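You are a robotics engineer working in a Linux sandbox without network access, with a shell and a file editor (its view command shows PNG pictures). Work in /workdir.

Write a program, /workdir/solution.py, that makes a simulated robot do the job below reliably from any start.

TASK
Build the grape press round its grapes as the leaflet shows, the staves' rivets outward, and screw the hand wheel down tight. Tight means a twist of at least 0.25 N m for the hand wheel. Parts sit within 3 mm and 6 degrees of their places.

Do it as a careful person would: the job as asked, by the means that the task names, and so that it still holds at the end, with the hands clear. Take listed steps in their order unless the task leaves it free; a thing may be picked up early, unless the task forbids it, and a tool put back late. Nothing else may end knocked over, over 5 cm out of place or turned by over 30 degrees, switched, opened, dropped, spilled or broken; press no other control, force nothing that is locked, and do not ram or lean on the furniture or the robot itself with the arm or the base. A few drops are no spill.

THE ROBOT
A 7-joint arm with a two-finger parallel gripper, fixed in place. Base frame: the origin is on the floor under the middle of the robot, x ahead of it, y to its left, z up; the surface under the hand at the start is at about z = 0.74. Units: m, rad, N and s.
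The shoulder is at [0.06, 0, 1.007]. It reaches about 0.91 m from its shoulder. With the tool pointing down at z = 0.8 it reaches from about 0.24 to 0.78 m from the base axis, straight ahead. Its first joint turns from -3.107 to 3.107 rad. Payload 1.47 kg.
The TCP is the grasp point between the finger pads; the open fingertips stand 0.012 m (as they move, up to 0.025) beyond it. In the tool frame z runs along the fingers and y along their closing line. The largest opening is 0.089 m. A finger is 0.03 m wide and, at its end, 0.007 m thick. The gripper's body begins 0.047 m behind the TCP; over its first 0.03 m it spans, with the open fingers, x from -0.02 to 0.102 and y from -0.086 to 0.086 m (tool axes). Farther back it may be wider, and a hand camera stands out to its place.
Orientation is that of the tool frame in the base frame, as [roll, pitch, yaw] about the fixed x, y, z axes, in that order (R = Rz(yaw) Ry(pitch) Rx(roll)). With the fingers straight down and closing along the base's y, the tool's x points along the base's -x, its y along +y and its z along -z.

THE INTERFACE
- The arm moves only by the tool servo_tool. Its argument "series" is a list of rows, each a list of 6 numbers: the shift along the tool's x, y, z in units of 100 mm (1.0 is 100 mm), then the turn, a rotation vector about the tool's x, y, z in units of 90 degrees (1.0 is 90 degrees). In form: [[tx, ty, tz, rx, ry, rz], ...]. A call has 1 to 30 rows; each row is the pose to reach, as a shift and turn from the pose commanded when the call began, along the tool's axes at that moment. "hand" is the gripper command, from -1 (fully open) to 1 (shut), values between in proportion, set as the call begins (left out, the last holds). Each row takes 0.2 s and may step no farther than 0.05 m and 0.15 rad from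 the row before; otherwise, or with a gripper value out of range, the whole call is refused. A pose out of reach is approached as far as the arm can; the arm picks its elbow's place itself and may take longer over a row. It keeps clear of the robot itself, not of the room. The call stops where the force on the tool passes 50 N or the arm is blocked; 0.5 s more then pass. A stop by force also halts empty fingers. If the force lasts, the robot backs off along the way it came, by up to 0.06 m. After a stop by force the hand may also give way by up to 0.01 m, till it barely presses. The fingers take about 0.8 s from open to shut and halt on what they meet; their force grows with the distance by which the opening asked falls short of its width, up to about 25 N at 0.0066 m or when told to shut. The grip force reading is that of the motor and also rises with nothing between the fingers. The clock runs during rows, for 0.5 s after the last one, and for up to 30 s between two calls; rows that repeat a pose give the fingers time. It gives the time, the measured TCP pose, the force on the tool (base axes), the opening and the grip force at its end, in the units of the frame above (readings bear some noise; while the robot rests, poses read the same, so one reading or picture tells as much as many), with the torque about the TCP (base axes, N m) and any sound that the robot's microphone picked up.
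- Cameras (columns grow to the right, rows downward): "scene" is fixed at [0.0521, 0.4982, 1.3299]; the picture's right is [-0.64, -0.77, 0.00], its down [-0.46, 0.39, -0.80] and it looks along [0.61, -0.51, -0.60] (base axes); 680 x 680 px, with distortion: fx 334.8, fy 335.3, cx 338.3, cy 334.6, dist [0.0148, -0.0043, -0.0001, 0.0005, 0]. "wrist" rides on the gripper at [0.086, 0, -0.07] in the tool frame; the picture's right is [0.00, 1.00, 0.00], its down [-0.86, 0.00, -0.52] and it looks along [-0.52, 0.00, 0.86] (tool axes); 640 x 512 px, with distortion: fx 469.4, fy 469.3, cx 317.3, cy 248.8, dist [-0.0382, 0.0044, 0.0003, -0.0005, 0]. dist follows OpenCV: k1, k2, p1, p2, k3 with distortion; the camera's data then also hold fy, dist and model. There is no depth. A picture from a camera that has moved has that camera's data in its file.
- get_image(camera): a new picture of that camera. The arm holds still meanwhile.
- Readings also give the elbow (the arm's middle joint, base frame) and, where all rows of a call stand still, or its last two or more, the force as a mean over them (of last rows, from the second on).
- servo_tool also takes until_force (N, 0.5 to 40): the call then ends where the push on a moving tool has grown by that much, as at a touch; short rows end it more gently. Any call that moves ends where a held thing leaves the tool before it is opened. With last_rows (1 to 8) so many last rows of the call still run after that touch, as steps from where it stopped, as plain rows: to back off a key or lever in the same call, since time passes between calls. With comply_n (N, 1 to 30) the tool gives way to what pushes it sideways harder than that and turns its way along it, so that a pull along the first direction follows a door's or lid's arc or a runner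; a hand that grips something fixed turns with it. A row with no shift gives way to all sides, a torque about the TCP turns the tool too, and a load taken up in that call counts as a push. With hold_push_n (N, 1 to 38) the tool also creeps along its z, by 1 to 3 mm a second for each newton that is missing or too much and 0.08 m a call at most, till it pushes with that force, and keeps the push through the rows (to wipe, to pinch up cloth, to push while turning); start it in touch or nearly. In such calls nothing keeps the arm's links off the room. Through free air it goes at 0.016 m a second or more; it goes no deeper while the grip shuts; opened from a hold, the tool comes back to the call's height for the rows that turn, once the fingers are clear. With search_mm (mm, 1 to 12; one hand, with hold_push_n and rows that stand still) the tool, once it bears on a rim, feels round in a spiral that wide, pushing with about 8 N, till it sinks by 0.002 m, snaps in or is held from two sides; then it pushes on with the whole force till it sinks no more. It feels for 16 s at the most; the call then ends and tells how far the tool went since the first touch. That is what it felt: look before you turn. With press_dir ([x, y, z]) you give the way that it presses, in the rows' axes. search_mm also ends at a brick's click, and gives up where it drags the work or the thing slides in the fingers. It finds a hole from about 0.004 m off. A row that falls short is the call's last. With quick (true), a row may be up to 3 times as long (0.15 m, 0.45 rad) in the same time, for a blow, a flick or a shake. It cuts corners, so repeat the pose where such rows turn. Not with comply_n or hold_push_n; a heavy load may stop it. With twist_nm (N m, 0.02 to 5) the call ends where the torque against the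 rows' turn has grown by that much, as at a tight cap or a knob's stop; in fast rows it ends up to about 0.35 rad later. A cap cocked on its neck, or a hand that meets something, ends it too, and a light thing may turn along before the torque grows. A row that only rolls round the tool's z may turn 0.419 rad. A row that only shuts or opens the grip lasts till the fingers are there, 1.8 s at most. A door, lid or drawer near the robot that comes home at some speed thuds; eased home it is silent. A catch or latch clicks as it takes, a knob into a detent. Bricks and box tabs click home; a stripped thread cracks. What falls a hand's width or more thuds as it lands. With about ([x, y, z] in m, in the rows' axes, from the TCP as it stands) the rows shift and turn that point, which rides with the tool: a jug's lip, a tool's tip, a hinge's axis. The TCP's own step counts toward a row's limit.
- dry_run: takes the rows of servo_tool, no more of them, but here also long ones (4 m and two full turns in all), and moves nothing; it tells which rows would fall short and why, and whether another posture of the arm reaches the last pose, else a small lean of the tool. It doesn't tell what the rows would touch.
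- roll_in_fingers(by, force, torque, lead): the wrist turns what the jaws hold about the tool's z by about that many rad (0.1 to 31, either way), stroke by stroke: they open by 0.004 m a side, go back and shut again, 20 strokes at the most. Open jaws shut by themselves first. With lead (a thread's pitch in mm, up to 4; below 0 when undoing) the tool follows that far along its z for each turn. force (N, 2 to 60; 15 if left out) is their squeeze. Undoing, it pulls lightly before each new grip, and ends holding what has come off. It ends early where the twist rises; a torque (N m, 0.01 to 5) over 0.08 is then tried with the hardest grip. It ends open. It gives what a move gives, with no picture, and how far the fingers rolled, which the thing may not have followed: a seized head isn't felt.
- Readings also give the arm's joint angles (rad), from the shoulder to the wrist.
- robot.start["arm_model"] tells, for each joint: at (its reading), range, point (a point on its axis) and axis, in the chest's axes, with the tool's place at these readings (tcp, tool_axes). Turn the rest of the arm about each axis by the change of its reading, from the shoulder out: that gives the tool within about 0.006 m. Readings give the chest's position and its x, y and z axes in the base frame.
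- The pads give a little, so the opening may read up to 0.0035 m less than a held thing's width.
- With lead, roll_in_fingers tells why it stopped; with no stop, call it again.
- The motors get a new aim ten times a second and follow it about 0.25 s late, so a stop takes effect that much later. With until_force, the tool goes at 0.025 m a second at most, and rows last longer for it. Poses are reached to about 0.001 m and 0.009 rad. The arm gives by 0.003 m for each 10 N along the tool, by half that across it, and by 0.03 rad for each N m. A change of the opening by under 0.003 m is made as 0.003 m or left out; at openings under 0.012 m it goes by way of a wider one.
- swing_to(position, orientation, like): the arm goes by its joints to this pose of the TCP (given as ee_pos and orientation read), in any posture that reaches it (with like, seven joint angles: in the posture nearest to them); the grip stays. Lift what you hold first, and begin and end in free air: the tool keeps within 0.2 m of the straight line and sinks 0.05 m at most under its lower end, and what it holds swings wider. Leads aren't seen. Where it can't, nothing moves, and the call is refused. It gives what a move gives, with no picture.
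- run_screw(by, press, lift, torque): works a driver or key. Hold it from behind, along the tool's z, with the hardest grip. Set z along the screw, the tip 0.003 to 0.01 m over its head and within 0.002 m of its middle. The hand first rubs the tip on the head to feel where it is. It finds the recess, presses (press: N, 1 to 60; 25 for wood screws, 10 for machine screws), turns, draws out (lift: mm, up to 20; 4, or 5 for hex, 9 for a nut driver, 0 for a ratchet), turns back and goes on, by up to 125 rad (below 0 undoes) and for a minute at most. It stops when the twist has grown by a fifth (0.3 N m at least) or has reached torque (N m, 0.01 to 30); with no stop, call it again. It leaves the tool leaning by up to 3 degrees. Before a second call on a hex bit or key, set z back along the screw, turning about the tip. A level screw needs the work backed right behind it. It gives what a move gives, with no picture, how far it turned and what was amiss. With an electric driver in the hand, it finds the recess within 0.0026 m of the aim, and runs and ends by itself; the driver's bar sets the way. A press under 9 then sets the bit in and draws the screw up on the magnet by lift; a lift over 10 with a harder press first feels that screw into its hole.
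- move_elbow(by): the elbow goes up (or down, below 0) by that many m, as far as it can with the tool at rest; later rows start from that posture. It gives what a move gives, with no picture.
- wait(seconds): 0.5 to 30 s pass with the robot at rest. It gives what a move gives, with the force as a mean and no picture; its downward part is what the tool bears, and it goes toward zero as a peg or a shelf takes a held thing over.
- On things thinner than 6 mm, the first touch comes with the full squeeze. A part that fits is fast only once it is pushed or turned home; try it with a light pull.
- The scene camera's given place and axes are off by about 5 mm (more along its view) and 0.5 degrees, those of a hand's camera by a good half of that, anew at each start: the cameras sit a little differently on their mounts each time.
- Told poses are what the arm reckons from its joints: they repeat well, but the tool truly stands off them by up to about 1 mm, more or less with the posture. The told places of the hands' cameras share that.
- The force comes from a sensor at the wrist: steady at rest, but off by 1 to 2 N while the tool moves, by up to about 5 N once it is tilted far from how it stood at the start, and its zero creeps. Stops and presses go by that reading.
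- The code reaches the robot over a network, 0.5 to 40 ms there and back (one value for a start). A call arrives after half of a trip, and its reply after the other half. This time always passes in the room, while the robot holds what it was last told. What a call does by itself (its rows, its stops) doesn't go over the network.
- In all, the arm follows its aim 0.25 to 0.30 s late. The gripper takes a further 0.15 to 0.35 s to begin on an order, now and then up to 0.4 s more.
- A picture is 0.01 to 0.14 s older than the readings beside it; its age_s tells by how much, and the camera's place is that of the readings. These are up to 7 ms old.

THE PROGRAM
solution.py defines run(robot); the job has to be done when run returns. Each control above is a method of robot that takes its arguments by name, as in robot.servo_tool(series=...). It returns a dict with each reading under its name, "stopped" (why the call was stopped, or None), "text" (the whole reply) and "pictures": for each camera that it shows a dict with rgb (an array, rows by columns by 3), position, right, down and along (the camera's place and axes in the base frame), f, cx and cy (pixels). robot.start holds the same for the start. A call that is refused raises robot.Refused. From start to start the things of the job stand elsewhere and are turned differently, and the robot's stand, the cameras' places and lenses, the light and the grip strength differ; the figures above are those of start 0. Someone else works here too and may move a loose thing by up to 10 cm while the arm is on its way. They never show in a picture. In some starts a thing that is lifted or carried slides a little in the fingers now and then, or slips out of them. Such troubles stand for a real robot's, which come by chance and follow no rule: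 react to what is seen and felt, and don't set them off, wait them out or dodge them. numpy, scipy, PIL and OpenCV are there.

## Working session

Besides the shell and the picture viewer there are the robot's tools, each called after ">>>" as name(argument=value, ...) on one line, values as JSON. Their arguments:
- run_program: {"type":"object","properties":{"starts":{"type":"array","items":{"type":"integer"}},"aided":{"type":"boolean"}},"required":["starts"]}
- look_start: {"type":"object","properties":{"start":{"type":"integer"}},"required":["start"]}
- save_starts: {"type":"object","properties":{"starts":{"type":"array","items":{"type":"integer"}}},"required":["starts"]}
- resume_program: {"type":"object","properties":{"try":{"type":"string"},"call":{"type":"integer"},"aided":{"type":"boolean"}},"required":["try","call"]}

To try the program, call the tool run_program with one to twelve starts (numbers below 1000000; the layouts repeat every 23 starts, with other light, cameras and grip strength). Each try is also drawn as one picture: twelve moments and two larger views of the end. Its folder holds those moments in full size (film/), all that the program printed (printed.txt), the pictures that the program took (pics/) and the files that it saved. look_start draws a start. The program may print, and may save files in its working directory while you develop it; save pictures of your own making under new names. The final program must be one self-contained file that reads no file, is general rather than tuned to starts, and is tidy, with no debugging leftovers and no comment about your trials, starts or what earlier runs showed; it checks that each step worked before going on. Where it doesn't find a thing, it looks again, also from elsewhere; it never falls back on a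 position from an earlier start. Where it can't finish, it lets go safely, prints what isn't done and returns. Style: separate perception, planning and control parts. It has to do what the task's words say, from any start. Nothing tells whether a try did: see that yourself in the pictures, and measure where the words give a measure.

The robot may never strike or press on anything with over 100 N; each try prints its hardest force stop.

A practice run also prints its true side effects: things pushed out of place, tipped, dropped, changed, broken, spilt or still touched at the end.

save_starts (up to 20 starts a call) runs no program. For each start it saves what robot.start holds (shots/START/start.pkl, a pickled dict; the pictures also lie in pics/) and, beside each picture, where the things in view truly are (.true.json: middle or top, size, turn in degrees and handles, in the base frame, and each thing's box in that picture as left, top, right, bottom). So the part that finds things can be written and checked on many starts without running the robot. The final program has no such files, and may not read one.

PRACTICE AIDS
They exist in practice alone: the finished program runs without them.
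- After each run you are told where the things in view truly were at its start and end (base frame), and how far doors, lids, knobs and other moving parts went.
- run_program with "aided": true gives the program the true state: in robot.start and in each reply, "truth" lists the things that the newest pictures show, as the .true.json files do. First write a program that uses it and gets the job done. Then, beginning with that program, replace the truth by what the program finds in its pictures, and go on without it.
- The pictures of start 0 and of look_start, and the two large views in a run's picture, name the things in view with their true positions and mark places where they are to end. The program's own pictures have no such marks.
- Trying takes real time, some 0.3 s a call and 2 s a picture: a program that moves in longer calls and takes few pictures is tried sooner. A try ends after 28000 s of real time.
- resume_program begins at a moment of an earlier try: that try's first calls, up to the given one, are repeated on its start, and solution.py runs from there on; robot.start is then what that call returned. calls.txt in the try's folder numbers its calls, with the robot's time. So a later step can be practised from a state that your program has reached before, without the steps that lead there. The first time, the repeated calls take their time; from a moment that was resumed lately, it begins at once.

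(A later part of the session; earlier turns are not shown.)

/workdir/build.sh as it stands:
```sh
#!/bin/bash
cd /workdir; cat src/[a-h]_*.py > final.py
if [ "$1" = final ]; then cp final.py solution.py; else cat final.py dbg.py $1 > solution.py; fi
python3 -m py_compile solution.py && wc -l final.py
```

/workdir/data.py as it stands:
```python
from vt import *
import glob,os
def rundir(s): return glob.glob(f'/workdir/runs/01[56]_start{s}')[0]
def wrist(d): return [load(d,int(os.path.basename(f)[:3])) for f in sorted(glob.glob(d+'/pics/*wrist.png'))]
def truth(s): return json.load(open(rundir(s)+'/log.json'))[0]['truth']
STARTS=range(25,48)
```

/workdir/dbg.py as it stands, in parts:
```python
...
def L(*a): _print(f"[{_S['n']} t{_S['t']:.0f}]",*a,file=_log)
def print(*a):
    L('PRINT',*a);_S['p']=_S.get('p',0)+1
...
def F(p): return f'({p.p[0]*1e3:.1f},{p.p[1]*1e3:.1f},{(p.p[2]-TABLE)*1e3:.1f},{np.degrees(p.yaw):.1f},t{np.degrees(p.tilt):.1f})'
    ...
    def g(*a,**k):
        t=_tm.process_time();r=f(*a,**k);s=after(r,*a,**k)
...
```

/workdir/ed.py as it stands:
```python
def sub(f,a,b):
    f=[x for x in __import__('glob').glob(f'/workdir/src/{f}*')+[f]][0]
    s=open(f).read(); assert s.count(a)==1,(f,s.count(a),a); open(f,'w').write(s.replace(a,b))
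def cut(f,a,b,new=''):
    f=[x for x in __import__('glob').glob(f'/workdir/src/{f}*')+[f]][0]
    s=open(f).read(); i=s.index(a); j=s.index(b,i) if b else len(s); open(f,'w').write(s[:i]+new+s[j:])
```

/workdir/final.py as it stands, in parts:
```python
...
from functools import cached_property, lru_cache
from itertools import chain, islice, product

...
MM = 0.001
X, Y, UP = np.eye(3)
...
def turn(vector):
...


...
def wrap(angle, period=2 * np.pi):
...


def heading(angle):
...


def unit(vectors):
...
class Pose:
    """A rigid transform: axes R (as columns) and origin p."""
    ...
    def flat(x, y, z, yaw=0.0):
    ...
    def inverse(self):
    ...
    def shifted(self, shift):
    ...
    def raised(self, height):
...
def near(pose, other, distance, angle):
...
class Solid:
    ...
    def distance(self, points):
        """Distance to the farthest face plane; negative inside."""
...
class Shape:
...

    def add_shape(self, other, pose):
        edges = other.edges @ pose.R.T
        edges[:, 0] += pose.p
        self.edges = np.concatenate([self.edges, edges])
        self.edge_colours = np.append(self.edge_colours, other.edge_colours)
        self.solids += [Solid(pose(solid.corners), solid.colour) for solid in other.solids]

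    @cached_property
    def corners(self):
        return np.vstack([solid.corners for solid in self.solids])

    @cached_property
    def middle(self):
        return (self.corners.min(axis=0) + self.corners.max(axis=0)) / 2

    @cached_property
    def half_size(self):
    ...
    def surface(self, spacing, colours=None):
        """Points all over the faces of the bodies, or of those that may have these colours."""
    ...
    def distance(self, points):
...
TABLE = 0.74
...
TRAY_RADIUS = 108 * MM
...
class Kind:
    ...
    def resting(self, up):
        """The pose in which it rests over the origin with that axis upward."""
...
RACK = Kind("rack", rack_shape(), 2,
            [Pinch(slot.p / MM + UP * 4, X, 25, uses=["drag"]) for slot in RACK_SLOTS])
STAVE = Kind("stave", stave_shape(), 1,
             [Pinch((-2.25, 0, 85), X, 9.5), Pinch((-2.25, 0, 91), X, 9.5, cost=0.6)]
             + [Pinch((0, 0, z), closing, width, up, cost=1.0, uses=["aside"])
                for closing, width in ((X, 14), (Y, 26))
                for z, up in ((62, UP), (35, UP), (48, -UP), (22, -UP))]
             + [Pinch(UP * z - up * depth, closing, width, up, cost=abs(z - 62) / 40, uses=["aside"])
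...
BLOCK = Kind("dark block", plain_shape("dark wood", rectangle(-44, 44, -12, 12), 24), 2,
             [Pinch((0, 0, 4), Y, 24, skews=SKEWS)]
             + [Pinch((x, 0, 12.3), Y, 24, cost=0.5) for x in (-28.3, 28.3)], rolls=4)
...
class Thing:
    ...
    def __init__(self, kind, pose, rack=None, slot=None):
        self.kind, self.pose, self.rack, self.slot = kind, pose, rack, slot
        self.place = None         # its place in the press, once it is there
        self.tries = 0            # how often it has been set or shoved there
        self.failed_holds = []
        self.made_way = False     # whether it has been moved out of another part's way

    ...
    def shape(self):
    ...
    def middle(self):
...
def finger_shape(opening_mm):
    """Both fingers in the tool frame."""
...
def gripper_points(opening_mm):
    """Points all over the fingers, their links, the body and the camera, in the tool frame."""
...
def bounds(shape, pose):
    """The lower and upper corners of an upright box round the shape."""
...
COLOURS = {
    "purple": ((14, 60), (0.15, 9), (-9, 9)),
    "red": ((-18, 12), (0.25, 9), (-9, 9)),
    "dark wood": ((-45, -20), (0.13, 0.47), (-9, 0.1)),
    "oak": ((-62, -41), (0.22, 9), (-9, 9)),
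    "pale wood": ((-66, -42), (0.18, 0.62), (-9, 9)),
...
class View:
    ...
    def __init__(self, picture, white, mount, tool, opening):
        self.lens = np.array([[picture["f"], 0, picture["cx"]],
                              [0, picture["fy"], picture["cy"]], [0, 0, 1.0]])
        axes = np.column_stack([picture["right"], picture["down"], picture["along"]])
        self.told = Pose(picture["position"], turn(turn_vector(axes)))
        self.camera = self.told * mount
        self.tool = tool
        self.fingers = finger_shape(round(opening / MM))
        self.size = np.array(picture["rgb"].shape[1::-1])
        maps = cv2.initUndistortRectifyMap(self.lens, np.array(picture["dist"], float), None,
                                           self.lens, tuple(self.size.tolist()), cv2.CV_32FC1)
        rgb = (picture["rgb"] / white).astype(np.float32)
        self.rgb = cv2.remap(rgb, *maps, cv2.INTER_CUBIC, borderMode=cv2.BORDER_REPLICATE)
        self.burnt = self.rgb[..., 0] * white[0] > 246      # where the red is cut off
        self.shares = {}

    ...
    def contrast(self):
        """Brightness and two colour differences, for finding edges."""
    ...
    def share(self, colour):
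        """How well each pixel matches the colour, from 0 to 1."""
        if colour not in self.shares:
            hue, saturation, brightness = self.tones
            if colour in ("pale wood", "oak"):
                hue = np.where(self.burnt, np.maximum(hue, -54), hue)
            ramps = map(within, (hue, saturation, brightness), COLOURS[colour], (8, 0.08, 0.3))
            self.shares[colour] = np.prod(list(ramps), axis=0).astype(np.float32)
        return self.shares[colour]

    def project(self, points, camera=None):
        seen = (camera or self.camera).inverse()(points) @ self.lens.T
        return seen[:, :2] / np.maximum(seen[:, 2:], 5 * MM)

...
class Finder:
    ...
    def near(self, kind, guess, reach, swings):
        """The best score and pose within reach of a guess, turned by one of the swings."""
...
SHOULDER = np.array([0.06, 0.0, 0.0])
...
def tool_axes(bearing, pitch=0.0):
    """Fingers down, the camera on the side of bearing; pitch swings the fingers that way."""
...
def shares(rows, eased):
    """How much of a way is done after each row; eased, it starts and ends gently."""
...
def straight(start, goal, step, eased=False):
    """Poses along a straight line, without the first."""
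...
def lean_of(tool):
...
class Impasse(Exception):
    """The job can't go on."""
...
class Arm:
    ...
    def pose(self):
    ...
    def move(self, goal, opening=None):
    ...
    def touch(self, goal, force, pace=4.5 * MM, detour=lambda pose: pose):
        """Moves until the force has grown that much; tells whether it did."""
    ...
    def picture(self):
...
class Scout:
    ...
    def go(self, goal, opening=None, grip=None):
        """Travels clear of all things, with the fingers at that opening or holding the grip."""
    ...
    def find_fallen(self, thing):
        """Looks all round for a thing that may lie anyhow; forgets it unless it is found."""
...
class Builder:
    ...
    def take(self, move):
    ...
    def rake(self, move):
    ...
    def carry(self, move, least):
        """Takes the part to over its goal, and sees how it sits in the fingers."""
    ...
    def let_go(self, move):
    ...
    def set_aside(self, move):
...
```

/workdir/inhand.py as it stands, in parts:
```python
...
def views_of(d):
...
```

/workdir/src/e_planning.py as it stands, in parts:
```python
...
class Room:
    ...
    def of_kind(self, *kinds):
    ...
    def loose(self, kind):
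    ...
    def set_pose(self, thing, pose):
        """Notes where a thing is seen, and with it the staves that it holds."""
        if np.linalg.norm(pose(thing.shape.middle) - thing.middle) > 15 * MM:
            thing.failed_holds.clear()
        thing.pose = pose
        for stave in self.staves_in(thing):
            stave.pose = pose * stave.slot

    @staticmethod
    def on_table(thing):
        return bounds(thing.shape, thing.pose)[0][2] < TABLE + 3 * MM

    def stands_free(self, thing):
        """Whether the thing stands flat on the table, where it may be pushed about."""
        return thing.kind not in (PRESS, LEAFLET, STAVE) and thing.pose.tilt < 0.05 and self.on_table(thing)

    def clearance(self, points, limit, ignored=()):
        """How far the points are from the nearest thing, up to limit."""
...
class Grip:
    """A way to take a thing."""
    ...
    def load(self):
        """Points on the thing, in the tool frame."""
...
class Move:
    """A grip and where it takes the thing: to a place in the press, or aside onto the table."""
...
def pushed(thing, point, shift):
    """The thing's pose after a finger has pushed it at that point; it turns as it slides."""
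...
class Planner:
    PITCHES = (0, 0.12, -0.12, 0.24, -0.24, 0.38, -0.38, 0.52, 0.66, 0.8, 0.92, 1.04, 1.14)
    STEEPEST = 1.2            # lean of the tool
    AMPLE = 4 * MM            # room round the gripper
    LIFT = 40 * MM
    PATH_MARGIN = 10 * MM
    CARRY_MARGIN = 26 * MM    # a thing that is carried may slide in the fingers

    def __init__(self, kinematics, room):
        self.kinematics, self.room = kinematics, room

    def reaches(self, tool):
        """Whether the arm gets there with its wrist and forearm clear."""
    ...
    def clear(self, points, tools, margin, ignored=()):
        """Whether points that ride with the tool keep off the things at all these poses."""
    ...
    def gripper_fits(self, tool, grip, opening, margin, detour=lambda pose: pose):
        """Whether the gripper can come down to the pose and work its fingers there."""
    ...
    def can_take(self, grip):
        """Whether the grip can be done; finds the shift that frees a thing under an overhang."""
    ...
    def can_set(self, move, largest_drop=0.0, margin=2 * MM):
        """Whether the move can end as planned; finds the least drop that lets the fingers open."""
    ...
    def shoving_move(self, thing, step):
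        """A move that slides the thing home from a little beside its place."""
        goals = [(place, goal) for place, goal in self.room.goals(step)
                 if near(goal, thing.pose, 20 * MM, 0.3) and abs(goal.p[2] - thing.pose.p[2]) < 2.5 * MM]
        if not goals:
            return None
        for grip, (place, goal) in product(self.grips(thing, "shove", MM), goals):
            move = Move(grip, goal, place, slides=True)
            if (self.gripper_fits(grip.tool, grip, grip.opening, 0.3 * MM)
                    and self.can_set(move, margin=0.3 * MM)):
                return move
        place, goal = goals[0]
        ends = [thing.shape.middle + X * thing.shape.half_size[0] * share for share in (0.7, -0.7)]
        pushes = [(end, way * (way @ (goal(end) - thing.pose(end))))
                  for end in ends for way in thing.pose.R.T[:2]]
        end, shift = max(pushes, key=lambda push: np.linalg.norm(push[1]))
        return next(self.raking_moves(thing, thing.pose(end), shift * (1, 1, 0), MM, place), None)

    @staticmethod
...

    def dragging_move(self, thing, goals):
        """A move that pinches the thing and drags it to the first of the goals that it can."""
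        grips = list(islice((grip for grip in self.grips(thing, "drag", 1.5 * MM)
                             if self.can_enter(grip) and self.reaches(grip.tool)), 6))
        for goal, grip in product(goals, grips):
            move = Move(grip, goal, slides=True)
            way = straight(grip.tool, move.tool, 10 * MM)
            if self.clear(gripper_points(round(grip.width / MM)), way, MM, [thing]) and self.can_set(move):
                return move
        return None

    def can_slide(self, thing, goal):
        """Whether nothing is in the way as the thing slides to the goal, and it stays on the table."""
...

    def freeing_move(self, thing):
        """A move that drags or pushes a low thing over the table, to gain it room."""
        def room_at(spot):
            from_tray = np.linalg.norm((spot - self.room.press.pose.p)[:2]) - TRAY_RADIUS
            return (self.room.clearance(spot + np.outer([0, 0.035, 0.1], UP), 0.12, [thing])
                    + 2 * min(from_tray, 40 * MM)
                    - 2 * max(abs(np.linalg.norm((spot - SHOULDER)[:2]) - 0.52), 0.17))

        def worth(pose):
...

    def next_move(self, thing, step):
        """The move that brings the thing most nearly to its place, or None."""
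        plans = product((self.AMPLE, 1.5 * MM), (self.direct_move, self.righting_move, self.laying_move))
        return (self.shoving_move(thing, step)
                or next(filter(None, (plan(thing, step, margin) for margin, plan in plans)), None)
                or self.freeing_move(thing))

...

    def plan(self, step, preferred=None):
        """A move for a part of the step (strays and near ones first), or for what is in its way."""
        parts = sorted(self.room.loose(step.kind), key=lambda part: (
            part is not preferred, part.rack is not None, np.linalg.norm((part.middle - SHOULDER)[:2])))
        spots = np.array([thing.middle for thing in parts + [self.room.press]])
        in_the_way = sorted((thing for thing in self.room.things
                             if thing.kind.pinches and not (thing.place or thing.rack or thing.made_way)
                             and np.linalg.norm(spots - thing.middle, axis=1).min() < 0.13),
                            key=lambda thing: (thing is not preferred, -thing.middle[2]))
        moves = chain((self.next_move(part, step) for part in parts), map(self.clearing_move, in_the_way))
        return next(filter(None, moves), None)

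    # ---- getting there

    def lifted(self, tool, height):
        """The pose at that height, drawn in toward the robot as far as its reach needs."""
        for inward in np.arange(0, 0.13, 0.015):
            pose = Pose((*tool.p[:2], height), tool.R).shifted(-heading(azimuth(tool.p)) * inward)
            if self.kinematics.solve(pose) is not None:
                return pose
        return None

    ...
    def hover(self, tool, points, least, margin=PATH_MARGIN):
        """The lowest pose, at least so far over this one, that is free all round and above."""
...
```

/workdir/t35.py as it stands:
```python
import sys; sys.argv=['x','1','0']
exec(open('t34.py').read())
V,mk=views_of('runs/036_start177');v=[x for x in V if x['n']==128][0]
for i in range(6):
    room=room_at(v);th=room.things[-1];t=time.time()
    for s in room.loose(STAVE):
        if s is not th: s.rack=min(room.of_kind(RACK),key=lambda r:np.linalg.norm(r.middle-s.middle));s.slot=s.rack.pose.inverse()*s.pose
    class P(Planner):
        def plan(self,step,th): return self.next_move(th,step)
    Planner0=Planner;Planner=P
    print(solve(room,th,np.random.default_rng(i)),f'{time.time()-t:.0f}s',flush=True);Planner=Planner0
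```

```bash
cd /workdir; cat > /tmp/e4.py <<'EOF'
import sys; sys.path.insert(0,'/workdir')
from ed import *
sub('e_','''        return next(self.raking_moves(thing, thing.pose(end), shift * (1, 1, 0), MM, place), None)
''','''        moves = self.raking_moves(thing, thing.pose(end), [shift * (1, 1, 0)], MM)
        return next((replace(move, place=place) for move in moves), None)
''')
cut('e_','''    @staticmethod
    def rakes(''','    def dragging_move(','''    def rakes(self, thing, point, way):
        """Poses in which the shut fingers lean over the thing's rear edge, to push that point on;
        each with the point that they touch."""
        fingers, skin = finger_shape(0), thing.pose(thing.shape.surface(3 * MM))
        levers = np.abs(np.cross(skin - thing.middle, way)[:, 2])
        behind = Pose.flat(*point[:2], skin[:, 2].max(), np.arctan2(-way[1], -way[0]))
        for skew, (lean, spin) in sorted(product(np.arange(-5, 7) * np.pi / 6, self.RAKE_LEANS),
                                         key=lambda style: abs(style[0]) + style[1][0] + abs(style[1][1]) / 10):
            axes = tool_axes(skew, lean) @ turn(UP * spin)
            corners = fingers.corners @ axes.T
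            tip = corners[corners[:, 2] < corners[:, 2].min() + 0.1 * MM].mean(axis=0)
            if not self.reaches(behind * Pose(-tip, axes)):
                continue
            for depth, aside in product((8, 2.2) if abs(skew) < 0.1 else (8,), (0, 8, -8, 16, -16)):
                tool = behind * Pose(np.array([90, aside, -depth]) * MM - tip, axes)
                for _ in range(8):
                    gaps = fingers.distance(tool.inverse()(skin))
                    tool = tool.shifted(way * gaps.min())
                if gaps.min() < 0.2 * MM:
                    yield tool, skin[np.argmin(gaps + levers / 30)]

    def raking_moves(self, thing, point, shifts, margin):
        """Moves in which the shut fingers push the thing at about that point, all the same way."""
        gripper, way = gripper_points(0), unit(shifts[0])
        for contact, touched in self.rakes(thing, point, way):
            start = Grip(thing, 0.0, Pose(), contact.shifted(-way * (margin + 1.5 * MM)))
            if not (self.gripper_fits(start.tool, start, 0.0, margin)
                    and thing.shape.distance((thing.pose.inverse() * start.tool)(gripper)).min() > 0):
                continue
            for shift in shifts:
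                end, goal = contact.shifted(shift), pushed(thing, touched, shift)
                if (self.clear(gripper, straight(start.tool, end, 10 * MM), margin, [thing])
                        and all(map(self.reaches, [start.tool.raised(self.LIFT), start.tool, end]))):
                    yield Move(replace(start, hold=goal.inverse() * end), goal, slides=True)

''')
cut('e_','''    def freeing_move(self, thing):''','    def next_move(','''    def elbow_room(self, thing, pose):
        """How well the ends of a thing at that pose lie clear of other things, and within reach."""
        half = thing.shape.half_size
        rooms = []
        for end in pose(thing.shape.middle + np.outer([0.8, -0.8], half * (half == half.max()))):
            from_tray = np.linalg.norm((end - self.room.press.pose.p)[:2]) - TRAY_RADIUS
            rooms.append(self.room.clearance(end + np.outer([0, 0.035, 0.1], UP), 0.12, [thing])
                         + 2 * min(from_tray, 40 * MM)
                         - 2 * max(abs(np.linalg.norm((end - SHOULDER)[:2]) - 0.5), 0.15))
        return np.sort(rooms) @ (0.5, 1)

    def freeing_move(self, thing):
        """A move that drags or pushes a low thing over the table, to gain it room."""
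        def gain(goal):
            return self.elbow_room(thing, goal) - present if self.can_slide(thing, goal) else -1.0

        if bounds(thing.shape, thing.pose)[1][2] > TABLE + 40 * MM or not self.room.on_table(thing):
            return None
        present, half = self.elbow_room(thing, thing.pose), thing.shape.half_size
        square = unit(thing.pose.R[:, np.argmin(np.abs(thing.pose.R[2]))] * (1, 1, 0))
        shifts = [np.outer((70, 50, 35, 20, 10), turn(UP * k * np.pi / 6) @ square * MM) for k in range(12)]
        goals = sorted(map(thing.pose.shifted, np.vstack(shifts)), key=gain, reverse=True)
        drag = self.dragging_move(thing, list(takewhile(lambda goal: gain(goal) > 6 * MM, goals)))
        if drag:
            return drag
        pushes = [(thing.middle, lengths) for lengths in shifts]
        if thing.kind in (STAVE, BLOCK):
            reach = thing.pose.R[:, half.argmax()] * half.max() * 0.8
            pushes = pushes[::3] + [(thing.middle + side * reach, lengths) for side in (1, -1)
                                    for lengths in shifts[::3] if abs(unit(lengths[0]) @ unit(reach)) < 0.5]
        moves = []
        for margin, least in ((3 * MM, 15 * MM), (1 * MM, 2 * MM)):
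            for point, lengths in pushes:
                if any(gain(pushed(thing, point, shift)) > 2 * MM for shift in lengths):
                    moves += islice(self.raking_moves(thing, point, lengths, margin), 60)
            best = max(moves, key=lambda move: gain(move.goal), default=None)
            if best and gain(best.goal) > least:
                return best
        return None

''')
sub('e_','''    STEEPEST = 1.2 ''','''    RAKE_LEANS = [*product((0.38, 0.52, 0.8, 1.04), [0]), *product((0.38, 0.52), [np.pi]),
                  *product((0.3, 0.55), (np.pi / 2, -np.pi / 2))]       # lean, turn about the fingers
    STEEPEST = 1.2 ''')
sub('a_','chain, islice, product','chain, islice, product, takewhile')
EOF
python3 /tmp/e4.py; ./build.sh; (OMP_NUM_THREADS=1 timeout 250 python3 t35.py > /tmp/o1 2>&1 &
OMP_NUM_THREADS=1 timeout 560 python3 t34.py 1 60 4 8 16 45 57 11 26 44; wait); cat /tmp/o1
```

```text
2556 final.py
1 4 96 r102 a180 rel85 [-1, 0, 0] True rake40 rake13 take:half plate drag take 23s
1 8 92 r106 a73 rel-67 [-1, 0, 0] True rake39 drag rake14 take:hoop take 19s
1 11 92 r100 a304 rel79 [-1, 0, 0] False rake72 drag:rack 21s
1 16 90 r111 a77 rel-79 [-1, 0, 0] True rake25 rake25 take 10s
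1 26 90 r109 a56 rel-81 [0, 1, 0] True rake53 drag take 11s
1 44 88 r102 a285 rel-84 [-1, 0, 0] True rake53 drag drag take 13s
1 45 86 r106 a298 rel-72 [-1, 0, 0] False 6s
1 57 89 r103 a54 rel-61 [1, 0, 0] True rake40 drag rake14 drag:rack drag rake25 take 25s
(True, ['rake54', 'rake74', 'take']) 10s
(True, ['rake54', 'rake75', 'take']) 10s
(True, ['rake54', 'rake74', 'take']) 9s
(True, ['rake54', 'rake74', 'take']) 9s
(True, ['rake54', 'rake54', 'take']) 10s
(True, ['rake54', 'rake74', 'take']) 10s
```

```bash
cd /workdir; cat > /tmp/e5.py <<'EOF'
import sys; sys.path.insert(0,'/workdir')
from ed import *
cut('e_','''    def plan(self, step, preferred=None):''','    # ---- getting there','''    def plan(self, step, preferred=None):
        """A move for a part of the step (strays and near ones first), or for what is in its way."""
        def in_the_way(thing):
            return (thing.kind.pinches and not (thing.place or thing.rack or thing.made_way)
                    and (np.linalg.norm(thing.middle - self.room.press.middle) < 0.13
                         or any(np.linalg.norm(thing.middle - part.middle) < thing.shape.radius + 0.09
                                for part in parts)))

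        parts = sorted(self.room.loose(step.kind), key=lambda part: (
            part is not preferred, part.stuck, part.rack is not None,
            np.linalg.norm((part.middle - SHOULDER)[:2])))
        for part in parts:
            move = self.next_move(part, step)
            part.stuck = move is None
            if move:
                return move
        others = sorted(filter(in_the_way, self.room.things),
                        key=lambda thing: (thing is not preferred, -thing.middle[2]))
        return next(filter(None, map(self.clearing_move, others)), None)

''')
sub('b_','''        self.made_way = False ''','''        self.stuck = False        # whether no move was found for it the last time
        self.made_way = False ''')
sub('a_','import chain, islice','import islice')
EOF
python3 /tmp/e5.py; grep -n "chain" src/*.py; ./build.sh; (OMP_NUM_THREADS=1 timeout 570 python3 t34.py 1 60 > /tmp/mc1 2>&1 &
OMP_NUM_THREADS=1 timeout 570 python3 t34.py 2 60 > /tmp/mc2 2>&1; wait); grep -c True /tmp/mc1 /tmp/mc2; grep -v True /tmp/mc1 /tmp/mc2; grep -c "" /tmp/mc1 /tmp/mc2
```

```text
2565 final.py
/tmp/mc1:59
/tmp/mc2:59
/tmp/mc1:1 11 92 r100 a304 rel79 [-1, 0, 0] False rake72 drag:rack 24s
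/tmp/mc2:2 55 89 r105 a55 rel-85 [-1, 0, 0] False drag:rack 14s
/tmp/mc1:60
/tmp/mc2:60
```

```bash
cd /workdir; cat x_drop.py x_s.py x_c.py
```

```text
# ---- test harness: lets go of parts on purpose, at random moments of a carry
def _inject(chances,limit=1):
    rng=np.random.default_rng(int(abs(_S['seed'])*1e6)%2**31);count={}
    travel=Arm.travel
    def tr(self,poses,opening=None):
        held=_S['room'].held
        if held: _S.setdefault('far',any(np.linalg.norm((t.middle-SHOULDER)[:2])>0.85 for t in _S['room'].of_kind(WHEEL)))
        if self.holding and held and not _S['far'] and len(poses)>3 and count.get(held.kind.name,0)<LIMITS.get(held.kind.name,1) and rng.random()<chances.get(held.kind.name,0)*len(poses)/25:
            count[held.kind.name]=count.get(held.kind.name,0)+1
            k=rng.integers(1,len(poses));self.follow(poses[:k]);self.holding=False
            self.follow((poses[k:]+poses[-1:]*3)[:3],self.opening+0.012)
            L('INJECTED DROP',held.kind.name,F(self.pose));raise Setback('injected drop')
        return travel(self,poses,opening)
    Arm.travel=tr
_run=run
def run(robot):
    _S['seed']=sum(robot.start['joint angles'])+float(robot.start['pictures']['wrist']['f'])
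    _inject(CHANCES);_run(robot)

CHANCES={'stave':0.35};LIMITS={'stave':5}
_adv=Builder.advance
def _advance(self,step):
    if step.kind is not STAVE: raise Impasse('STAVES DONE')
    return _adv(self,step)
Builder.advance=_advance

CHANCES={'stave':0.08,'hoop':0.6,'half plate':0.4,'dark block':0.3,'cross block':0.6,'washer':0.6,'hand wheel':0.6};LIMITS={'stave':1,'half plate':2,'dark block':1}
```

```bash
cd /workdir; cat > x_tray.py <<'EOF'

# ---- test harness: lays staves against the tray, for the program to fetch
_adv=Builder.advance
_H={'n':0,'rng':None}
def _stow(self):
    room,pl,rng=self.room,self.planner,_H['rng']
    st=min((s for s in room.loose(STAVE) if s.rack),key=lambda s:np.linalg.norm(s.middle-SHOULDER))
    grips=list(islice((g for g in pl.grips(st,'aside',4*MM) if lean_of(g.tool)>0.45 and pl.can_take(g)),8))
    for _ in range(400):
        a=rng.uniform(0.8,2*np.pi-0.8);up=STAVE.ups[rng.integers(4)];g=grips[rng.integers(len(grips))]
        goal=Pose.flat(*(room.press.pose.p+heading(a)*0.17),rng.uniform(0,7))*STAVE.resting(up)
        rel=wrap(np.arctan2(goal.R[1,2],goal.R[0,2])-a,np.pi);mv=Move(g,goal)
        if abs(rel)<1.35 or lean_of(mv.tool)>1.2: continue
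        goal2=goal.shifted(-heading(a)*rng.uniform(.055,.066))
        if not(pl.clear(g.load(),[mv.tool],5*MM,[st]) and pl.can_set(mv,margin=5*MM) and pl.clear(STAVE.shape.surface(3*MM),[goal2],0.0,[st])): continue
        was=st.pose;st.pose=goal
        rk=next((m for m in pl.raking_moves(st,st.middle,[goal2.p-goal.p],2*MM) if near(m.goal,goal2,8*MM,0.15)),None);st.pose=was
        if rk: break
    else: return L('STOW none')
    self.scout.go(pl.hover(g.entry,gripper_points(round(g.opening/MM)),70*MM),g.opening)
    self.take(mv);self.set_aside(mv);self.let_go(mv)
    self.scout.go(pl.hover(rk.grip.entry,gripper_points(0),70*MM),0.0);self.rake(rk)
    L('INJECTED STOW',F(st.pose),f'a{np.degrees(a):.0f}');self.scout.find_fallen(st)
def _advance(self,step):
    if _H['rng'] is None: _H['rng']=np.random.default_rng(int(abs(self.room.press.pose.p.sum())*1e7)%2**31)
    strays=[s for s in self.room.loose(STAVE) if not s.rack]
    if not strays and len(self.room.of_kind(STAVE))==12:
        if _H['n']>=4 or step.kind is not STAVE: raise Impasse('STAVES DONE')
        _H['n']+=1;return _stow(self)
    return _adv(self,step)
Builder.advance=_advance
EOF
cat >> dbg.py <<'EOF'
_run0=run
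def run(robot):
    try: _run0(robot)
    finally: L('RSS MB',__import__('resource').getrusage(0).ru_maxrss//1024,'cpu',round(_tm.process_time()))
EOF
./build.sh x_tray.py
```

```text
2565 final.py
```

>>> run_program(starts=[189,191,192,199,202,203], aided=true)

```text
start 189: the program ran to its end; ended at 98 s after 43 calls; force stops 0; side effects: none; picture: runs/038_start189/film.png
truly, at the start (base frame, m): oak stave middle [0.692, 0.345, 0.807], turned 59.0 degrees; oak stave middle [0.666, 0.303, 0.807], turned 59.0 degrees; oak stave middle [0.64, 0.26, 0.807], turned 59.0 degrees; oak stave middle [0.741, 0.315, 0.807], turned 59.0 degrees; oak stave middle [0.715, 0.273, 0.807], turned 59.0 degrees; oak stave middle [0.69, 0.23, 0.807], turned 59.0 degrees; oak stave middle [0.642, -0.108, 0.807], turned -88.0 degrees; oak stave middle [0.643, -0.158, 0.807], turned -88.0 degrees; oak stave middle [0.645, -0.208, 0.807], turned -88.0 degrees; oak stave middle [0.7, -0.106, 0.807], turned -88.0 degrees; oak stave middle [0.701, -0.156, 0.807], turned -88.0 degrees; oak stave middle [0.703, -0.206, 0.807], turned -88.0 degrees; press hoop middle [0.486, 0.283, 0.748], turned -85.0 degrees; half plate middle [0.459, -0.059, 0.758], turned 157.0 degrees; dark block middle [0.536, -0.194, 0.752], turned -56.0 degrees; half plate middle [0.557, -0.368, 0.758], turned 15.0 degrees
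truly, at the end (base frame, m): oak stave middle [0.692, 0.345, 0.807], turned 59.0 degrees; oak stave middle [0.666, 0.303, 0.807], turned 59.0 degrees; oak stave middle [0.64, 0.26, 0.807], turned 59.0 degrees; oak stave middle [0.741, 0.315, 0.807], turned 59.0 degrees; oak stave middle [0.715, 0.273, 0.807], turned 59.0 degrees; oak stave middle [0.69, 0.23, 0.807], turned 59.0 degrees; oak stave middle [0.642, -0.108, 0.807], turned -88.0 degrees; oak stave middle [0.643, -0.158, 0.807], turned -88.0 degrees; oak stave middle [0.645, -0.208, 0.807], turned -88.0 degrees; oak stave middle [0.7, -0.106, 0.807], turned -88.0 degrees; oak stave middle [0.701, -0.156, 0.807], turned -88.0 degrees; oak stave middle [0.703, -0.206, 0.807], turned -88.0 degrees; press hoop middle [0.486, 0.283, 0.748], turned -85.0 degrees; half plate middle [0.459, -0.059, 0.758], turned 157.0 degrees; dark block middle [0.536, -0.194, 0.752], turned -56.0 degrees; half plate middle [0.557, -0.368, 0.758], turned 15.0 degrees
[40] STAVES DONE
[43] Not done: stave, hoop, half plate, dark block, cross block, washer, hand wheel.

start 191: the program ran to its end; ended at 92 s after 40 calls; force stops 0; side effects: none; picture: runs/038_start191/film.png
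truly, at the start (base frame, m): oak stave middle [0.602, 0.229, 0.807], turned 90.0 degrees; oak stave middle [0.602, 0.179, 0.807], turned 90.0 degrees; oak stave middle [0.602, 0.129, 0.807], turned 90.0 degrees; oak stave middle [0.66, 0.229, 0.807], turned 90.0 degrees; oak stave middle [0.66, 0.179, 0.807], turned 90.0 degrees; oak stave middle [0.66, 0.129, 0.807], turned 90.0 degrees; oak stave middle [0.634, -0.207, 0.807], turned -103.0 degrees; oak stave middle [0.622, -0.256, 0.807], turned -103.0 degrees; oak stave middle [0.611, -0.305, 0.807], turned -103.0 degrees; oak stave middle [0.69, -0.221, 0.807], turned -103.0 degrees; oak stave middle [0.679, -0.269, 0.807], turned -103.0 degrees; oak stave middle [0.667, -0.318, 0.807], turned -103.0 degrees; press hoop middle [0.439, 0.24, 0.748], turned -163.0 degrees; half plate middle [0.44, -0.148, 0.758], turned -93.0 degrees; dark block middle [0.526, -0.295, 0.752], turned 65.0 degrees; half plate middle [0.398, -0.269, 0.758], turned 112.0 degrees
truly, at the end (base frame, m): oak stave middle [0.602, 0.229, 0.807], turned 90.0 degrees; oak stave middle [0.602, 0.179, 0.807], turned 90.0 degrees; oak stave middle [0.602, 0.129, 0.807], turned 90.0 degrees; oak stave middle [0.66, 0.229, 0.807], turned 90.0 degrees; oak stave middle [0.66, 0.179, 0.807], turned 90.0 degrees; oak stave middle [0.66, 0.129, 0.807], turned 90.0 degrees; oak stave middle [0.634, -0.207, 0.807], turned -103.0 degrees; oak stave middle [0.622, -0.256, 0.807], turned -103.0 degrees; oak stave middle [0.611, -0.305, 0.807], turned -103.0 degrees; oak stave middle [0.69, -0.221, 0.807], turned -103.0 degrees; oak stave middle [0.679, -0.269, 0.807], turned -103.0 degrees; oak stave middle [0.667, -0.318, 0.807], turned -103.0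 degrees; press hoop middle [0.439, 0.24, 0.748], turned -163.0 degrees; half plate middle [0.44, -0.148, 0.758], turned -93.0 degrees; dark block middle [0.526, -0.295, 0.752], turned 65.0 degrees; half plate middle [0.398, -0.269, 0.758], turned 112.0 degrees
[37] STAVES DONE
[40] Not done: stave, hoop, half plate, dark block, cross block, washer, hand wheel.

start 192: the program ran to its end; ended at 95 s after 43 calls; force stops 0; side effects: none; picture: runs/038_start192/film.png
truly, at the start (base frame, m): oak stave middle [0.629, 0.368, 0.807], turned 82.0 degrees; oak stave middle [0.621, 0.318, 0.807], turned 82.0 degrees; oak stave middle [0.614, 0.269, 0.807], turned 82.0 degrees; oak stave middle [0.686, 0.359, 0.807], turned 82.0 degrees; oak stave middle [0.679, 0.31, 0.807], turned 82.0 degrees; oak stave middle [0.671, 0.26, 0.807], turned 82.0 degrees; oak stave middle [0.63, -0.002, 0.807], turned -103.0 degrees; oak stave middle [0.619, -0.05, 0.807], turned -103.0 degrees; oak stave middle [0.608, -0.099, 0.807], turned -103.0 degrees; oak stave middle [0.687, -0.015, 0.807], turned -103.0 degrees; oak stave middle [0.676, -0.063, 0.807], turned -103.0 degrees; oak stave middle [0.665, -0.112, 0.807], turned -103.0 degrees; press hoop middle [0.408, 0.261, 0.748], turned 127.0 degrees; half plate middle [0.497, -0.088, 0.758], turned 76.0 degrees; dark block middle [0.395, -0.087, 0.752], turned -96.0 degrees; half plate middle [0.476, -0.216, 0.758], turned -22.0 degrees
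truly, at the end (base frame, m): oak stave middle [0.629, 0.368, 0.807], turned 82.0 degrees; oak stave middle [0.621, 0.318, 0.807], turned 82.0 degrees; oak stave middle [0.614, 0.269, 0.807], turned 82.0 degrees; oak stave middle [0.686, 0.359, 0.807], turned 82.0 degrees; oak stave middle [0.679, 0.31, 0.807], turned 82.0 degrees; oak stave middle [0.671, 0.26, 0.807], turned 82.0 degrees; oak stave middle [0.63, -0.002, 0.807], turned -103.0 degrees; oak stave middle [0.619, -0.05, 0.807], turned -103.0 degrees; oak stave middle [0.608, -0.099, 0.807], turned -103.0 degrees; oak stave middle [0.687, -0.015, 0.807], turned -103.0 degrees; oak stave middle [0.676, -0.063, 0.807], turned -103.0 degrees; oak stave middle [0.665, -0.112, 0.807], turned -103.0 degrees; press hoop middle [0.408, 0.261, 0.748], turned 127.0 degrees; half plate middle [0.497, -0.088, 0.758], turned 76.0 degrees; dark block middle [0.395, -0.087, 0.752], turned -96.0 degrees; half plate middle [0.476, -0.216, 0.758], turned -22.0 degrees
[40] STAVES DONE
[43] Not done: stave, hoop, half plate, dark block, cross block, washer, hand wheel.

start 199: the program ran to its end; ended at 92 s after 40 calls; force stops 0; side effects: none; picture: runs/038_start199/film.png
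truly, at the start (base frame, m): oak stave middle [0.543, 0.244, 0.807], turned 112.0 degrees; oak stave middle [0.561, 0.198, 0.807], turned 112.0 degrees; oak stave middle [0.58, 0.151, 0.807], turned 112.0 degrees; oak stave middle [0.597, 0.266, 0.807], turned 112.0 degrees; oak stave middle [0.615, 0.219, 0.807], turned 112.0 degrees; oak stave middle [0.634, 0.173, 0.807], turned 112.0 degrees; oak stave middle [0.444, -0.189, 0.807], turned -90.0 degrees; oak stave middle [0.444, -0.239, 0.807], turned -90.0 degrees; oak stave middle [0.444, -0.289, 0.807], turned -90.0 degrees; oak stave middle [0.502, -0.189, 0.807], turned -90.0 degrees; oak stave middle [0.502, -0.239, 0.807], turned -90.0 degrees; oak stave middle [0.502, -0.289, 0.807], turned -90.0 degrees; press hoop middle [0.345, 0.288, 0.748], turned 144.0 degrees; half plate middle [0.318, -0.041, 0.758], turned -27.0 degrees; dark block middle [0.485, -0.346, 0.752], turned 0.0 degrees; half plate middle [0.321, -0.228, 0.758], turned -87.0 degrees
truly, at the end (base frame, m): oak stave middle [0.543, 0.244, 0.807], turned 112.0 degrees; oak stave middle [0.561, 0.198, 0.807], turned 112.0 degrees; oak stave middle [0.58, 0.151, 0.807], turned 112.0 degrees; oak stave middle [0.597, 0.266, 0.807], turned 112.0 degrees; oak stave middle [0.615, 0.219, 0.807], turned 112.0 degrees; oak stave middle [0.634, 0.173, 0.807], turned 112.0 degrees; oak stave middle [0.444, -0.189, 0.807], turned -90.0 degrees; oak stave middle [0.444, -0.239, 0.807], turned -90.0 degrees; oak stave middle [0.444, -0.289, 0.807], turned -90.0 degrees; oak stave middle [0.502, -0.189, 0.807], turned -90.0 degrees; oak stave middle [0.502, -0.239, 0.807], turned -90.0 degrees; oak stave middle [0.502, -0.289, 0.807], turned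 -90.0 degrees; press hoop middle [0.345, 0.288, 0.748], turned 144.0 degrees; half plate middle [0.318, -0.041, 0.758], turned -27.0 degrees; dark block middle [0.485, -0.346, 0.752], turned 0.0 degrees; half plate middle [0.321, -0.228, 0.758], turned -87.0 degrees
[37] STAVES DONE
[40] Not done: stave, hoop, half plate, dark block, cross block, washer, hand wheel.

start 202: the program ran to its end; ended at 94 s after 43 calls; force stops 0; side effects: none; picture: runs/038_start202/film.png
truly, at the start (base frame, m): oak stave middle [0.526, 0.228, 0.807], turned 109.0 degrees; oak stave middle [0.543, 0.181, 0.807], turned 109.0 degrees; oak stave middle [0.559, 0.134, 0.807], turned 109.0 degrees; oak stave middle [0.581, 0.247, 0.807], turned 109.0 degrees; oak stave middle [0.598, 0.2, 0.807], turned 109.0 degrees; oak stave middle [0.614, 0.153, 0.807], turned 109.0 degrees; oak stave middle [0.505, -0.224, 0.807], turned -89.0 degrees; oak stave middle [0.506, -0.274, 0.807], turned -89.0 degrees; oak stave middle [0.507, -0.324, 0.807], turned -89.0 degrees; oak stave middle [0.563, -0.224, 0.807], turned -89.0 degrees; oak stave middle [0.564, -0.274, 0.807], turned -89.0 degrees; oak stave middle [0.565, -0.324, 0.807], turned -89.0 degrees; press hoop middle [0.363, 0.175, 0.748], turned -99.0 degrees; half plate middle [0.313, -0.178, 0.758], turned -13.0 degrees; dark block middle [0.432, -0.435, 0.752], turned -22.0 degrees; half plate middle [0.36, -0.33, 0.758], turned -104.0 degrees
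truly, at the end (base frame, m): oak stave middle [0.526, 0.228, 0.807], turned 109.0 degrees; oak stave middle [0.543, 0.181, 0.807], turned 109.0 degrees; oak stave middle [0.559, 0.134, 0.807], turned 109.0 degrees; oak stave middle [0.581, 0.247, 0.807], turned 109.0 degrees; oak stave middle [0.598, 0.2, 0.807], turned 109.0 degrees; oak stave middle [0.614, 0.153, 0.807], turned 109.0 degrees; oak stave middle [0.505, -0.224, 0.807], turned -89.0 degrees; oak stave middle [0.506, -0.274, 0.807], turned -89.0 degrees; oak stave middle [0.507, -0.324, 0.807], turned -89.0 degrees; oak stave middle [0.563, -0.224, 0.807], turned -89.0 degrees; oak stave middle [0.564, -0.274, 0.807], turned -89.0 degrees; oak stave middle [0.565, -0.324, 0.807], turned -89.0 degrees; press hoop middle [0.363, 0.175, 0.748], turned -99.0 degrees; half plate middle [0.313, -0.178, 0.758], turned -13.0 degrees; dark block middle [0.432, -0.435, 0.752], turned -22.0 degrees; half plate middle [0.36, -0.33, 0.758], turned -104.0 degrees
[40] STAVES DONE
[43] Not done: stave, hoop, half plate, dark block, cross block, washer, hand wheel.

start 203: the program ran to its end; ended at 93 s after 40 calls; force stops 0; side effects: none; picture: runs/038_start203/film.png
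truly, at the start (base frame, m): oak stave middle [0.632, 0.226, 0.807], turned 76.0 degrees; oak stave middle [0.62, 0.178, 0.807], turned 76.0 degrees; oak stave middle [0.608, 0.13, 0.807], turned 76.0 degrees; oak stave middle [0.688, 0.212, 0.807], turned 76.0 degrees; oak stave middle [0.676, 0.164, 0.807], turned 76.0 degrees; oak stave middle [0.664, 0.115, 0.807], turned 76.0 degrees; oak stave middle [0.612, -0.134, 0.807], turned -105.0 degrees; oak stave middle [0.6, -0.183, 0.807], turned -105.0 degrees; oak stave middle [0.587, -0.231, 0.807], turned -105.0 degrees; oak stave middle [0.668, -0.149, 0.807], turned -105.0 degrees; oak stave middle [0.656, -0.197, 0.807], turned -105.0 degrees; oak stave middle [0.643, -0.246, 0.807], turned -105.0 degrees; press hoop middle [0.426, 0.254, 0.748], turned -82.0 degrees; half plate middle [0.382, -0.139, 0.758], turned 92.0 degrees; dark block middle [0.391, -0.416, 0.752], turned -131.0 degrees; half plate middle [0.465, -0.3, 0.758], turned 110.0 degrees
truly, at the end (base frame, m): oak stave middle [0.632, 0.226, 0.807], turned 76.0 degrees; oak stave middle [0.62, 0.178, 0.807], turned 76.0 degrees; oak stave middle [0.608, 0.13, 0.807], turned 76.0 degrees; oak stave middle [0.688, 0.212, 0.807], turned 76.0 degrees; oak stave middle [0.676, 0.164, 0.807], turned 76.0 degrees; oak stave middle [0.664, 0.115, 0.807], turned 76.0 degrees; oak stave middle [0.612, -0.134, 0.807], turned -105.0 degrees; oak stave middle [0.6, -0.183, 0.807], turned -105.0 degrees; oak stave middle [0.587, -0.231, 0.807], turned -105.0 degrees; oak stave middle [0.668, -0.149, 0.807], turned -105.0 degrees; oak stave middle [0.656, -0.197, 0.807], turned -105.0 degrees; oak stave middle [0.643, -0.246, 0.807], turned -105.0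 degrees; press hoop middle [0.426, 0.254, 0.748], turned -82.0 degrees; half plate middle [0.382, -0.139, 0.758], turned 92.0 degrees; dark block middle [0.391, -0.416, 0.752], turned -131.0 degrees; half plate middle [0.465, -0.3, 0.758], turned 110.0 degrees
[37] STAVES DONE
[40] Not done: stave, hoop, half plate, dark block, cross block, washer, hand wheel.
```

```bash
cd /workdir; tail -qn1 runs/038*/log.txt; cat > t37.py <<'EOF'
from t11 import *
from collections import Counter
V,mk=views_of('runs/037_start190');v=[x for x in V if len(x['things'])>20][0];room=room_at(v);pl=Planner(kin,room);rng=np.random.default_rng(0)
for s in room.loose(STAVE): s.rack=min(room.of_kind(RACK),key=lambda r:np.linalg.norm(r.middle-s.middle))
grips=[g for st in room.loose(STAVE)[::2] for g in islice((g for g in pl.grips(st,'aside',3*MM) if lean_of(g.tool)>0.45 and pl.can_take(g)),4)]
print(len(grips),[round(lean_of(g.tool),2) for g in grips])
C=Counter()
for _ in range(3000):
        a=rng.uniform(0.8,2*np.pi-0.8);up=STAVE.ups[rng.integers(4)];g=grips[rng.integers(len(grips))];st=g.thing
        goal=Pose.flat(*(room.press.pose.p+heading(a)*0.15),rng.uniform(0,7))*STAVE.resting(up)
        rel=wrap(np.arctan2(goal.R[1,2],goal.R[0,2])-a,np.pi);mv=Move(g,goal)
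        if abs(rel)<1.35 or lean_of(mv.tool)>1.2: continue
        C['lean']+=1
        goal2=goal.shifted(-heading(a)*rng.uniform(.035,.046))
        if not(pl.clear(g.load(),[mv.tool],5*MM,[st])): continue
        C['clear']+=1
        if not pl.can_set(mv,margin=5*MM): continue
        C['set']+=1
        if not pl.clear(STAVE.shape.surface(3*MM),[goal2],0.0,[st]): continue
        C['goal2']+=1
        was=st.pose;st.pose=goal
        rk=next((m for m in pl.raking_moves(st,st.middle,[goal2.p-goal.p],2*MM) if near(m.goal,goal2,8*MM,0.15)),None);st.pose=was
        if rk: C['rake']+=1
print(C)
EOF
OMP_NUM_THREADS=1 timeout 400 python3 t37.py
```

```text
[43 t98] RSS MB 459 cpu 40
[40 t92] RSS MB 460 cpu 39
[43 t95] RSS MB 455 cpu 37
[40 t92] RSS MB 462 cpu 38
[43 t94] RSS MB 459 cpu 37
[40 t94] RSS MB 460 cpu 39
24 [0.52, 0.66, 0.8, 0.52, 0.52, 0.66, 0.52, 0.66, 0.52, 0.66, 0.8, 0.52, 0.52, 0.66, 0.8, 0.52, 0.52, 0.66, 0.8, 0.52, 0.52, 0.66, 0.8, 0.52]
Counter({'lean': 73, 'clear': 55})
```

```bash
cd /workdir; sed -i 's/pl.can_set(mv,margin=5\*MM)/pl.can_set(mv,12*MM,3*MM)/; s/pl.can_take(g)),4)/pl.can_take(g)),14)/; s/range(3000)/range(6000)/' t37.py; OMP_NUM_THREADS=1 timeout 400 python3 t37.py | tail -1; grep -n "\.rgb" src/*.py off.py t*.py | cut -c1-120
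```

```text
Counter({'lean': 181, 'clear': 139, 'set': 15, 'goal2': 8, 'rake': 7})
src/c_perception.py:57:        self.rgb = cv2.remap(rgb, *maps, cv2.INTER_CUBIC, borderMode=cv2.BORDER_REPLICATE)
src/c_perception.py:58:        self.burnt = self.rgb[..., 0] * white[0] > 246      # where the red is cut off
src/c_perception.py:64:        red, green, blue = cv2.split(np.log(cv2.GaussianBlur(self.rgb, (0, 0), 1).clip(0) + 0.03)
src/c_perception.py:72:        return cv2.GaussianBlur(self.rgb @ mixing.T, (0, 0), 0.6)
off.py:8:    im=np.ascontiguousarray(np.clip(view.rgb*150,0,255).astype(np.uint8))
t17.py:7:    out=np.zeros(v.rgb.shape)
t17.py:10:    ims.append(cv2.resize(np.vstack([np.clip(v.rgb*120,0,255),out.clip(0,255)]).astype(np.uint8),None,fx=.5,fy
t23.py:8:        m=v.uncovered([]);tot+=v.from_above(v.rgb*m[...,None],corner,cell,size);cnt[...,0]+=v.from_above(m,corn
```

```bash
cd /workdir; cat > /tmp/e6.py <<'EOF'
import sys; sys.path.insert(0,'/workdir')
from ed import *
cut('c_','''        rgb = (picture["rgb"] / white)''','''    @cached_property
    def tones''','''        self.raw = cv2.remap(picture["rgb"], *maps, cv2.INTER_CUBIC, borderMode=cv2.BORDER_REPLICATE)
        self.white, self.shares = np.float32(white), {}

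    @property
    def rgb(self):
        return self.raw / self.white

''')
cut('c_','''        if colour not in self.shares:''','''    def project(''','''        if colour not in self.shares:
            hue, saturation, brightness = self.tones
            if colour in ("pale wood", "oak"):                  # their red may be cut off
                hue = np.where(self.raw[..., 0] > 246, np.maximum(hue, -54), hue)
            ramps = map(within, (hue, saturation, brightness), COLOURS[colour], (8, 0.08, 0.3))
            self.shares = dict(list(self.shares.items())[-2:])  # only the last few are kept
            self.shares[colour] = np.prod(list(ramps), axis=0).astype(np.float32)
        return self.shares[colour]

''')
sub('/workdir/x_tray.py',"""    st=min((s for s in room.loose(STAVE) if s.rack),key=lambda s:np.linalg.norm(s.middle-SHOULDER))
    grips=list(islice((g for g in pl.grips(st,'aside',4*MM) if lean_of(g.tool)>0.45 and pl.can_take(g)),8))
    for _ in range(400):""","""    grips=[g for st in room.loose(STAVE)[::2] for g in islice((g for g in pl.grips(st,'aside',3*MM) if lean_of(g.tool)>0.45 and pl.can_take(g)),14)]
    for _ in range(20000):""")
sub('/workdir/x_tray.py',"g=grips[rng.integers(len(grips))]","g=grips[rng.integers(len(grips))];st=g.thing")
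sub('/workdir/x_tray.py',"heading(a)*0.17)","heading(a)*0.15)")
sub('/workdir/x_tray.py',"rng.uniform(.055,.066)","rng.uniform(.035,.046)")
sub('/workdir/x_tray.py',"pl.can_set(mv,margin=5*MM)","pl.can_set(mv,3*MM,3*MM)")
sub('/workdir/x_tray.py',"was=st.pose;st.pose=goal","was=st.pose;st.pose=goal;rack=st.rack")
sub('/workdir/x_tray.py',"    self.take(mv);self.set_aside(mv);self.let_go(mv)\n","""    self.take(mv);self.set_aside(mv);self.let_go(mv)
""")
EOF
python3 /tmp/e6.py; ./build.sh x_tray.py; sed -i 's/pl.can_set(mv,12\*MM,3\*MM)/pl.can_set(mv,3*MM,3*MM)/; s/range(6000)/range(20000)/' t37.py; OMP_NUM_THREADS=1 timeout 400 python3 t37.py | tail -1;  OMP_NUM_THREADS=1 timeout 300 python3 t31.py 036_start177 140 156 stave | tail -2; python3 -c "
import sys;sys.path.insert(0,'/workdir')
from t9 import *
V,mk=views_of('runs/037_start190');v=mk(V[3]);print(v.rgb.dtype,v.contrast.dtype,[t.dtype for t in v.tones],v.raw.dtype)"
```

```text
2568 final.py
Counter({'lean': 667, 'clear': 477, 'set': 5})
(478.2,-60.1,5.5,0.9) 0.5 557 True [0.46, 0.78, 0.83, 1.0, 0.67, 0.77]
(533.9,32.8,12.8,-2.0) 0.6 562 True [0.4, 0.78, 0.84, 1.0, 0.69, 0.7]
float32 float32 [dtype('float32'), dtype('float32'), dtype('float32')] uint8
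```

```bash
cd /workdir; python3 - <<'EOF'
import sys; sys.path.insert(0,'/workdir')
from ed import *
sub('/workdir/x_tray.py',"pl.can_set(mv,3*MM,3*MM)","pl.can_set(mv,12*MM,3*MM)")
sub('/workdir/x_tray.py',"self.take(mv);self.set_aside(mv);self.let_go(mv)","self.take(mv);self.carry(mv,30*MM);self.arm.touch(mv.tool,5);self.let_go(mv)")
EOF
./build.sh x_tray.py
```

```text
2568 final.py
```

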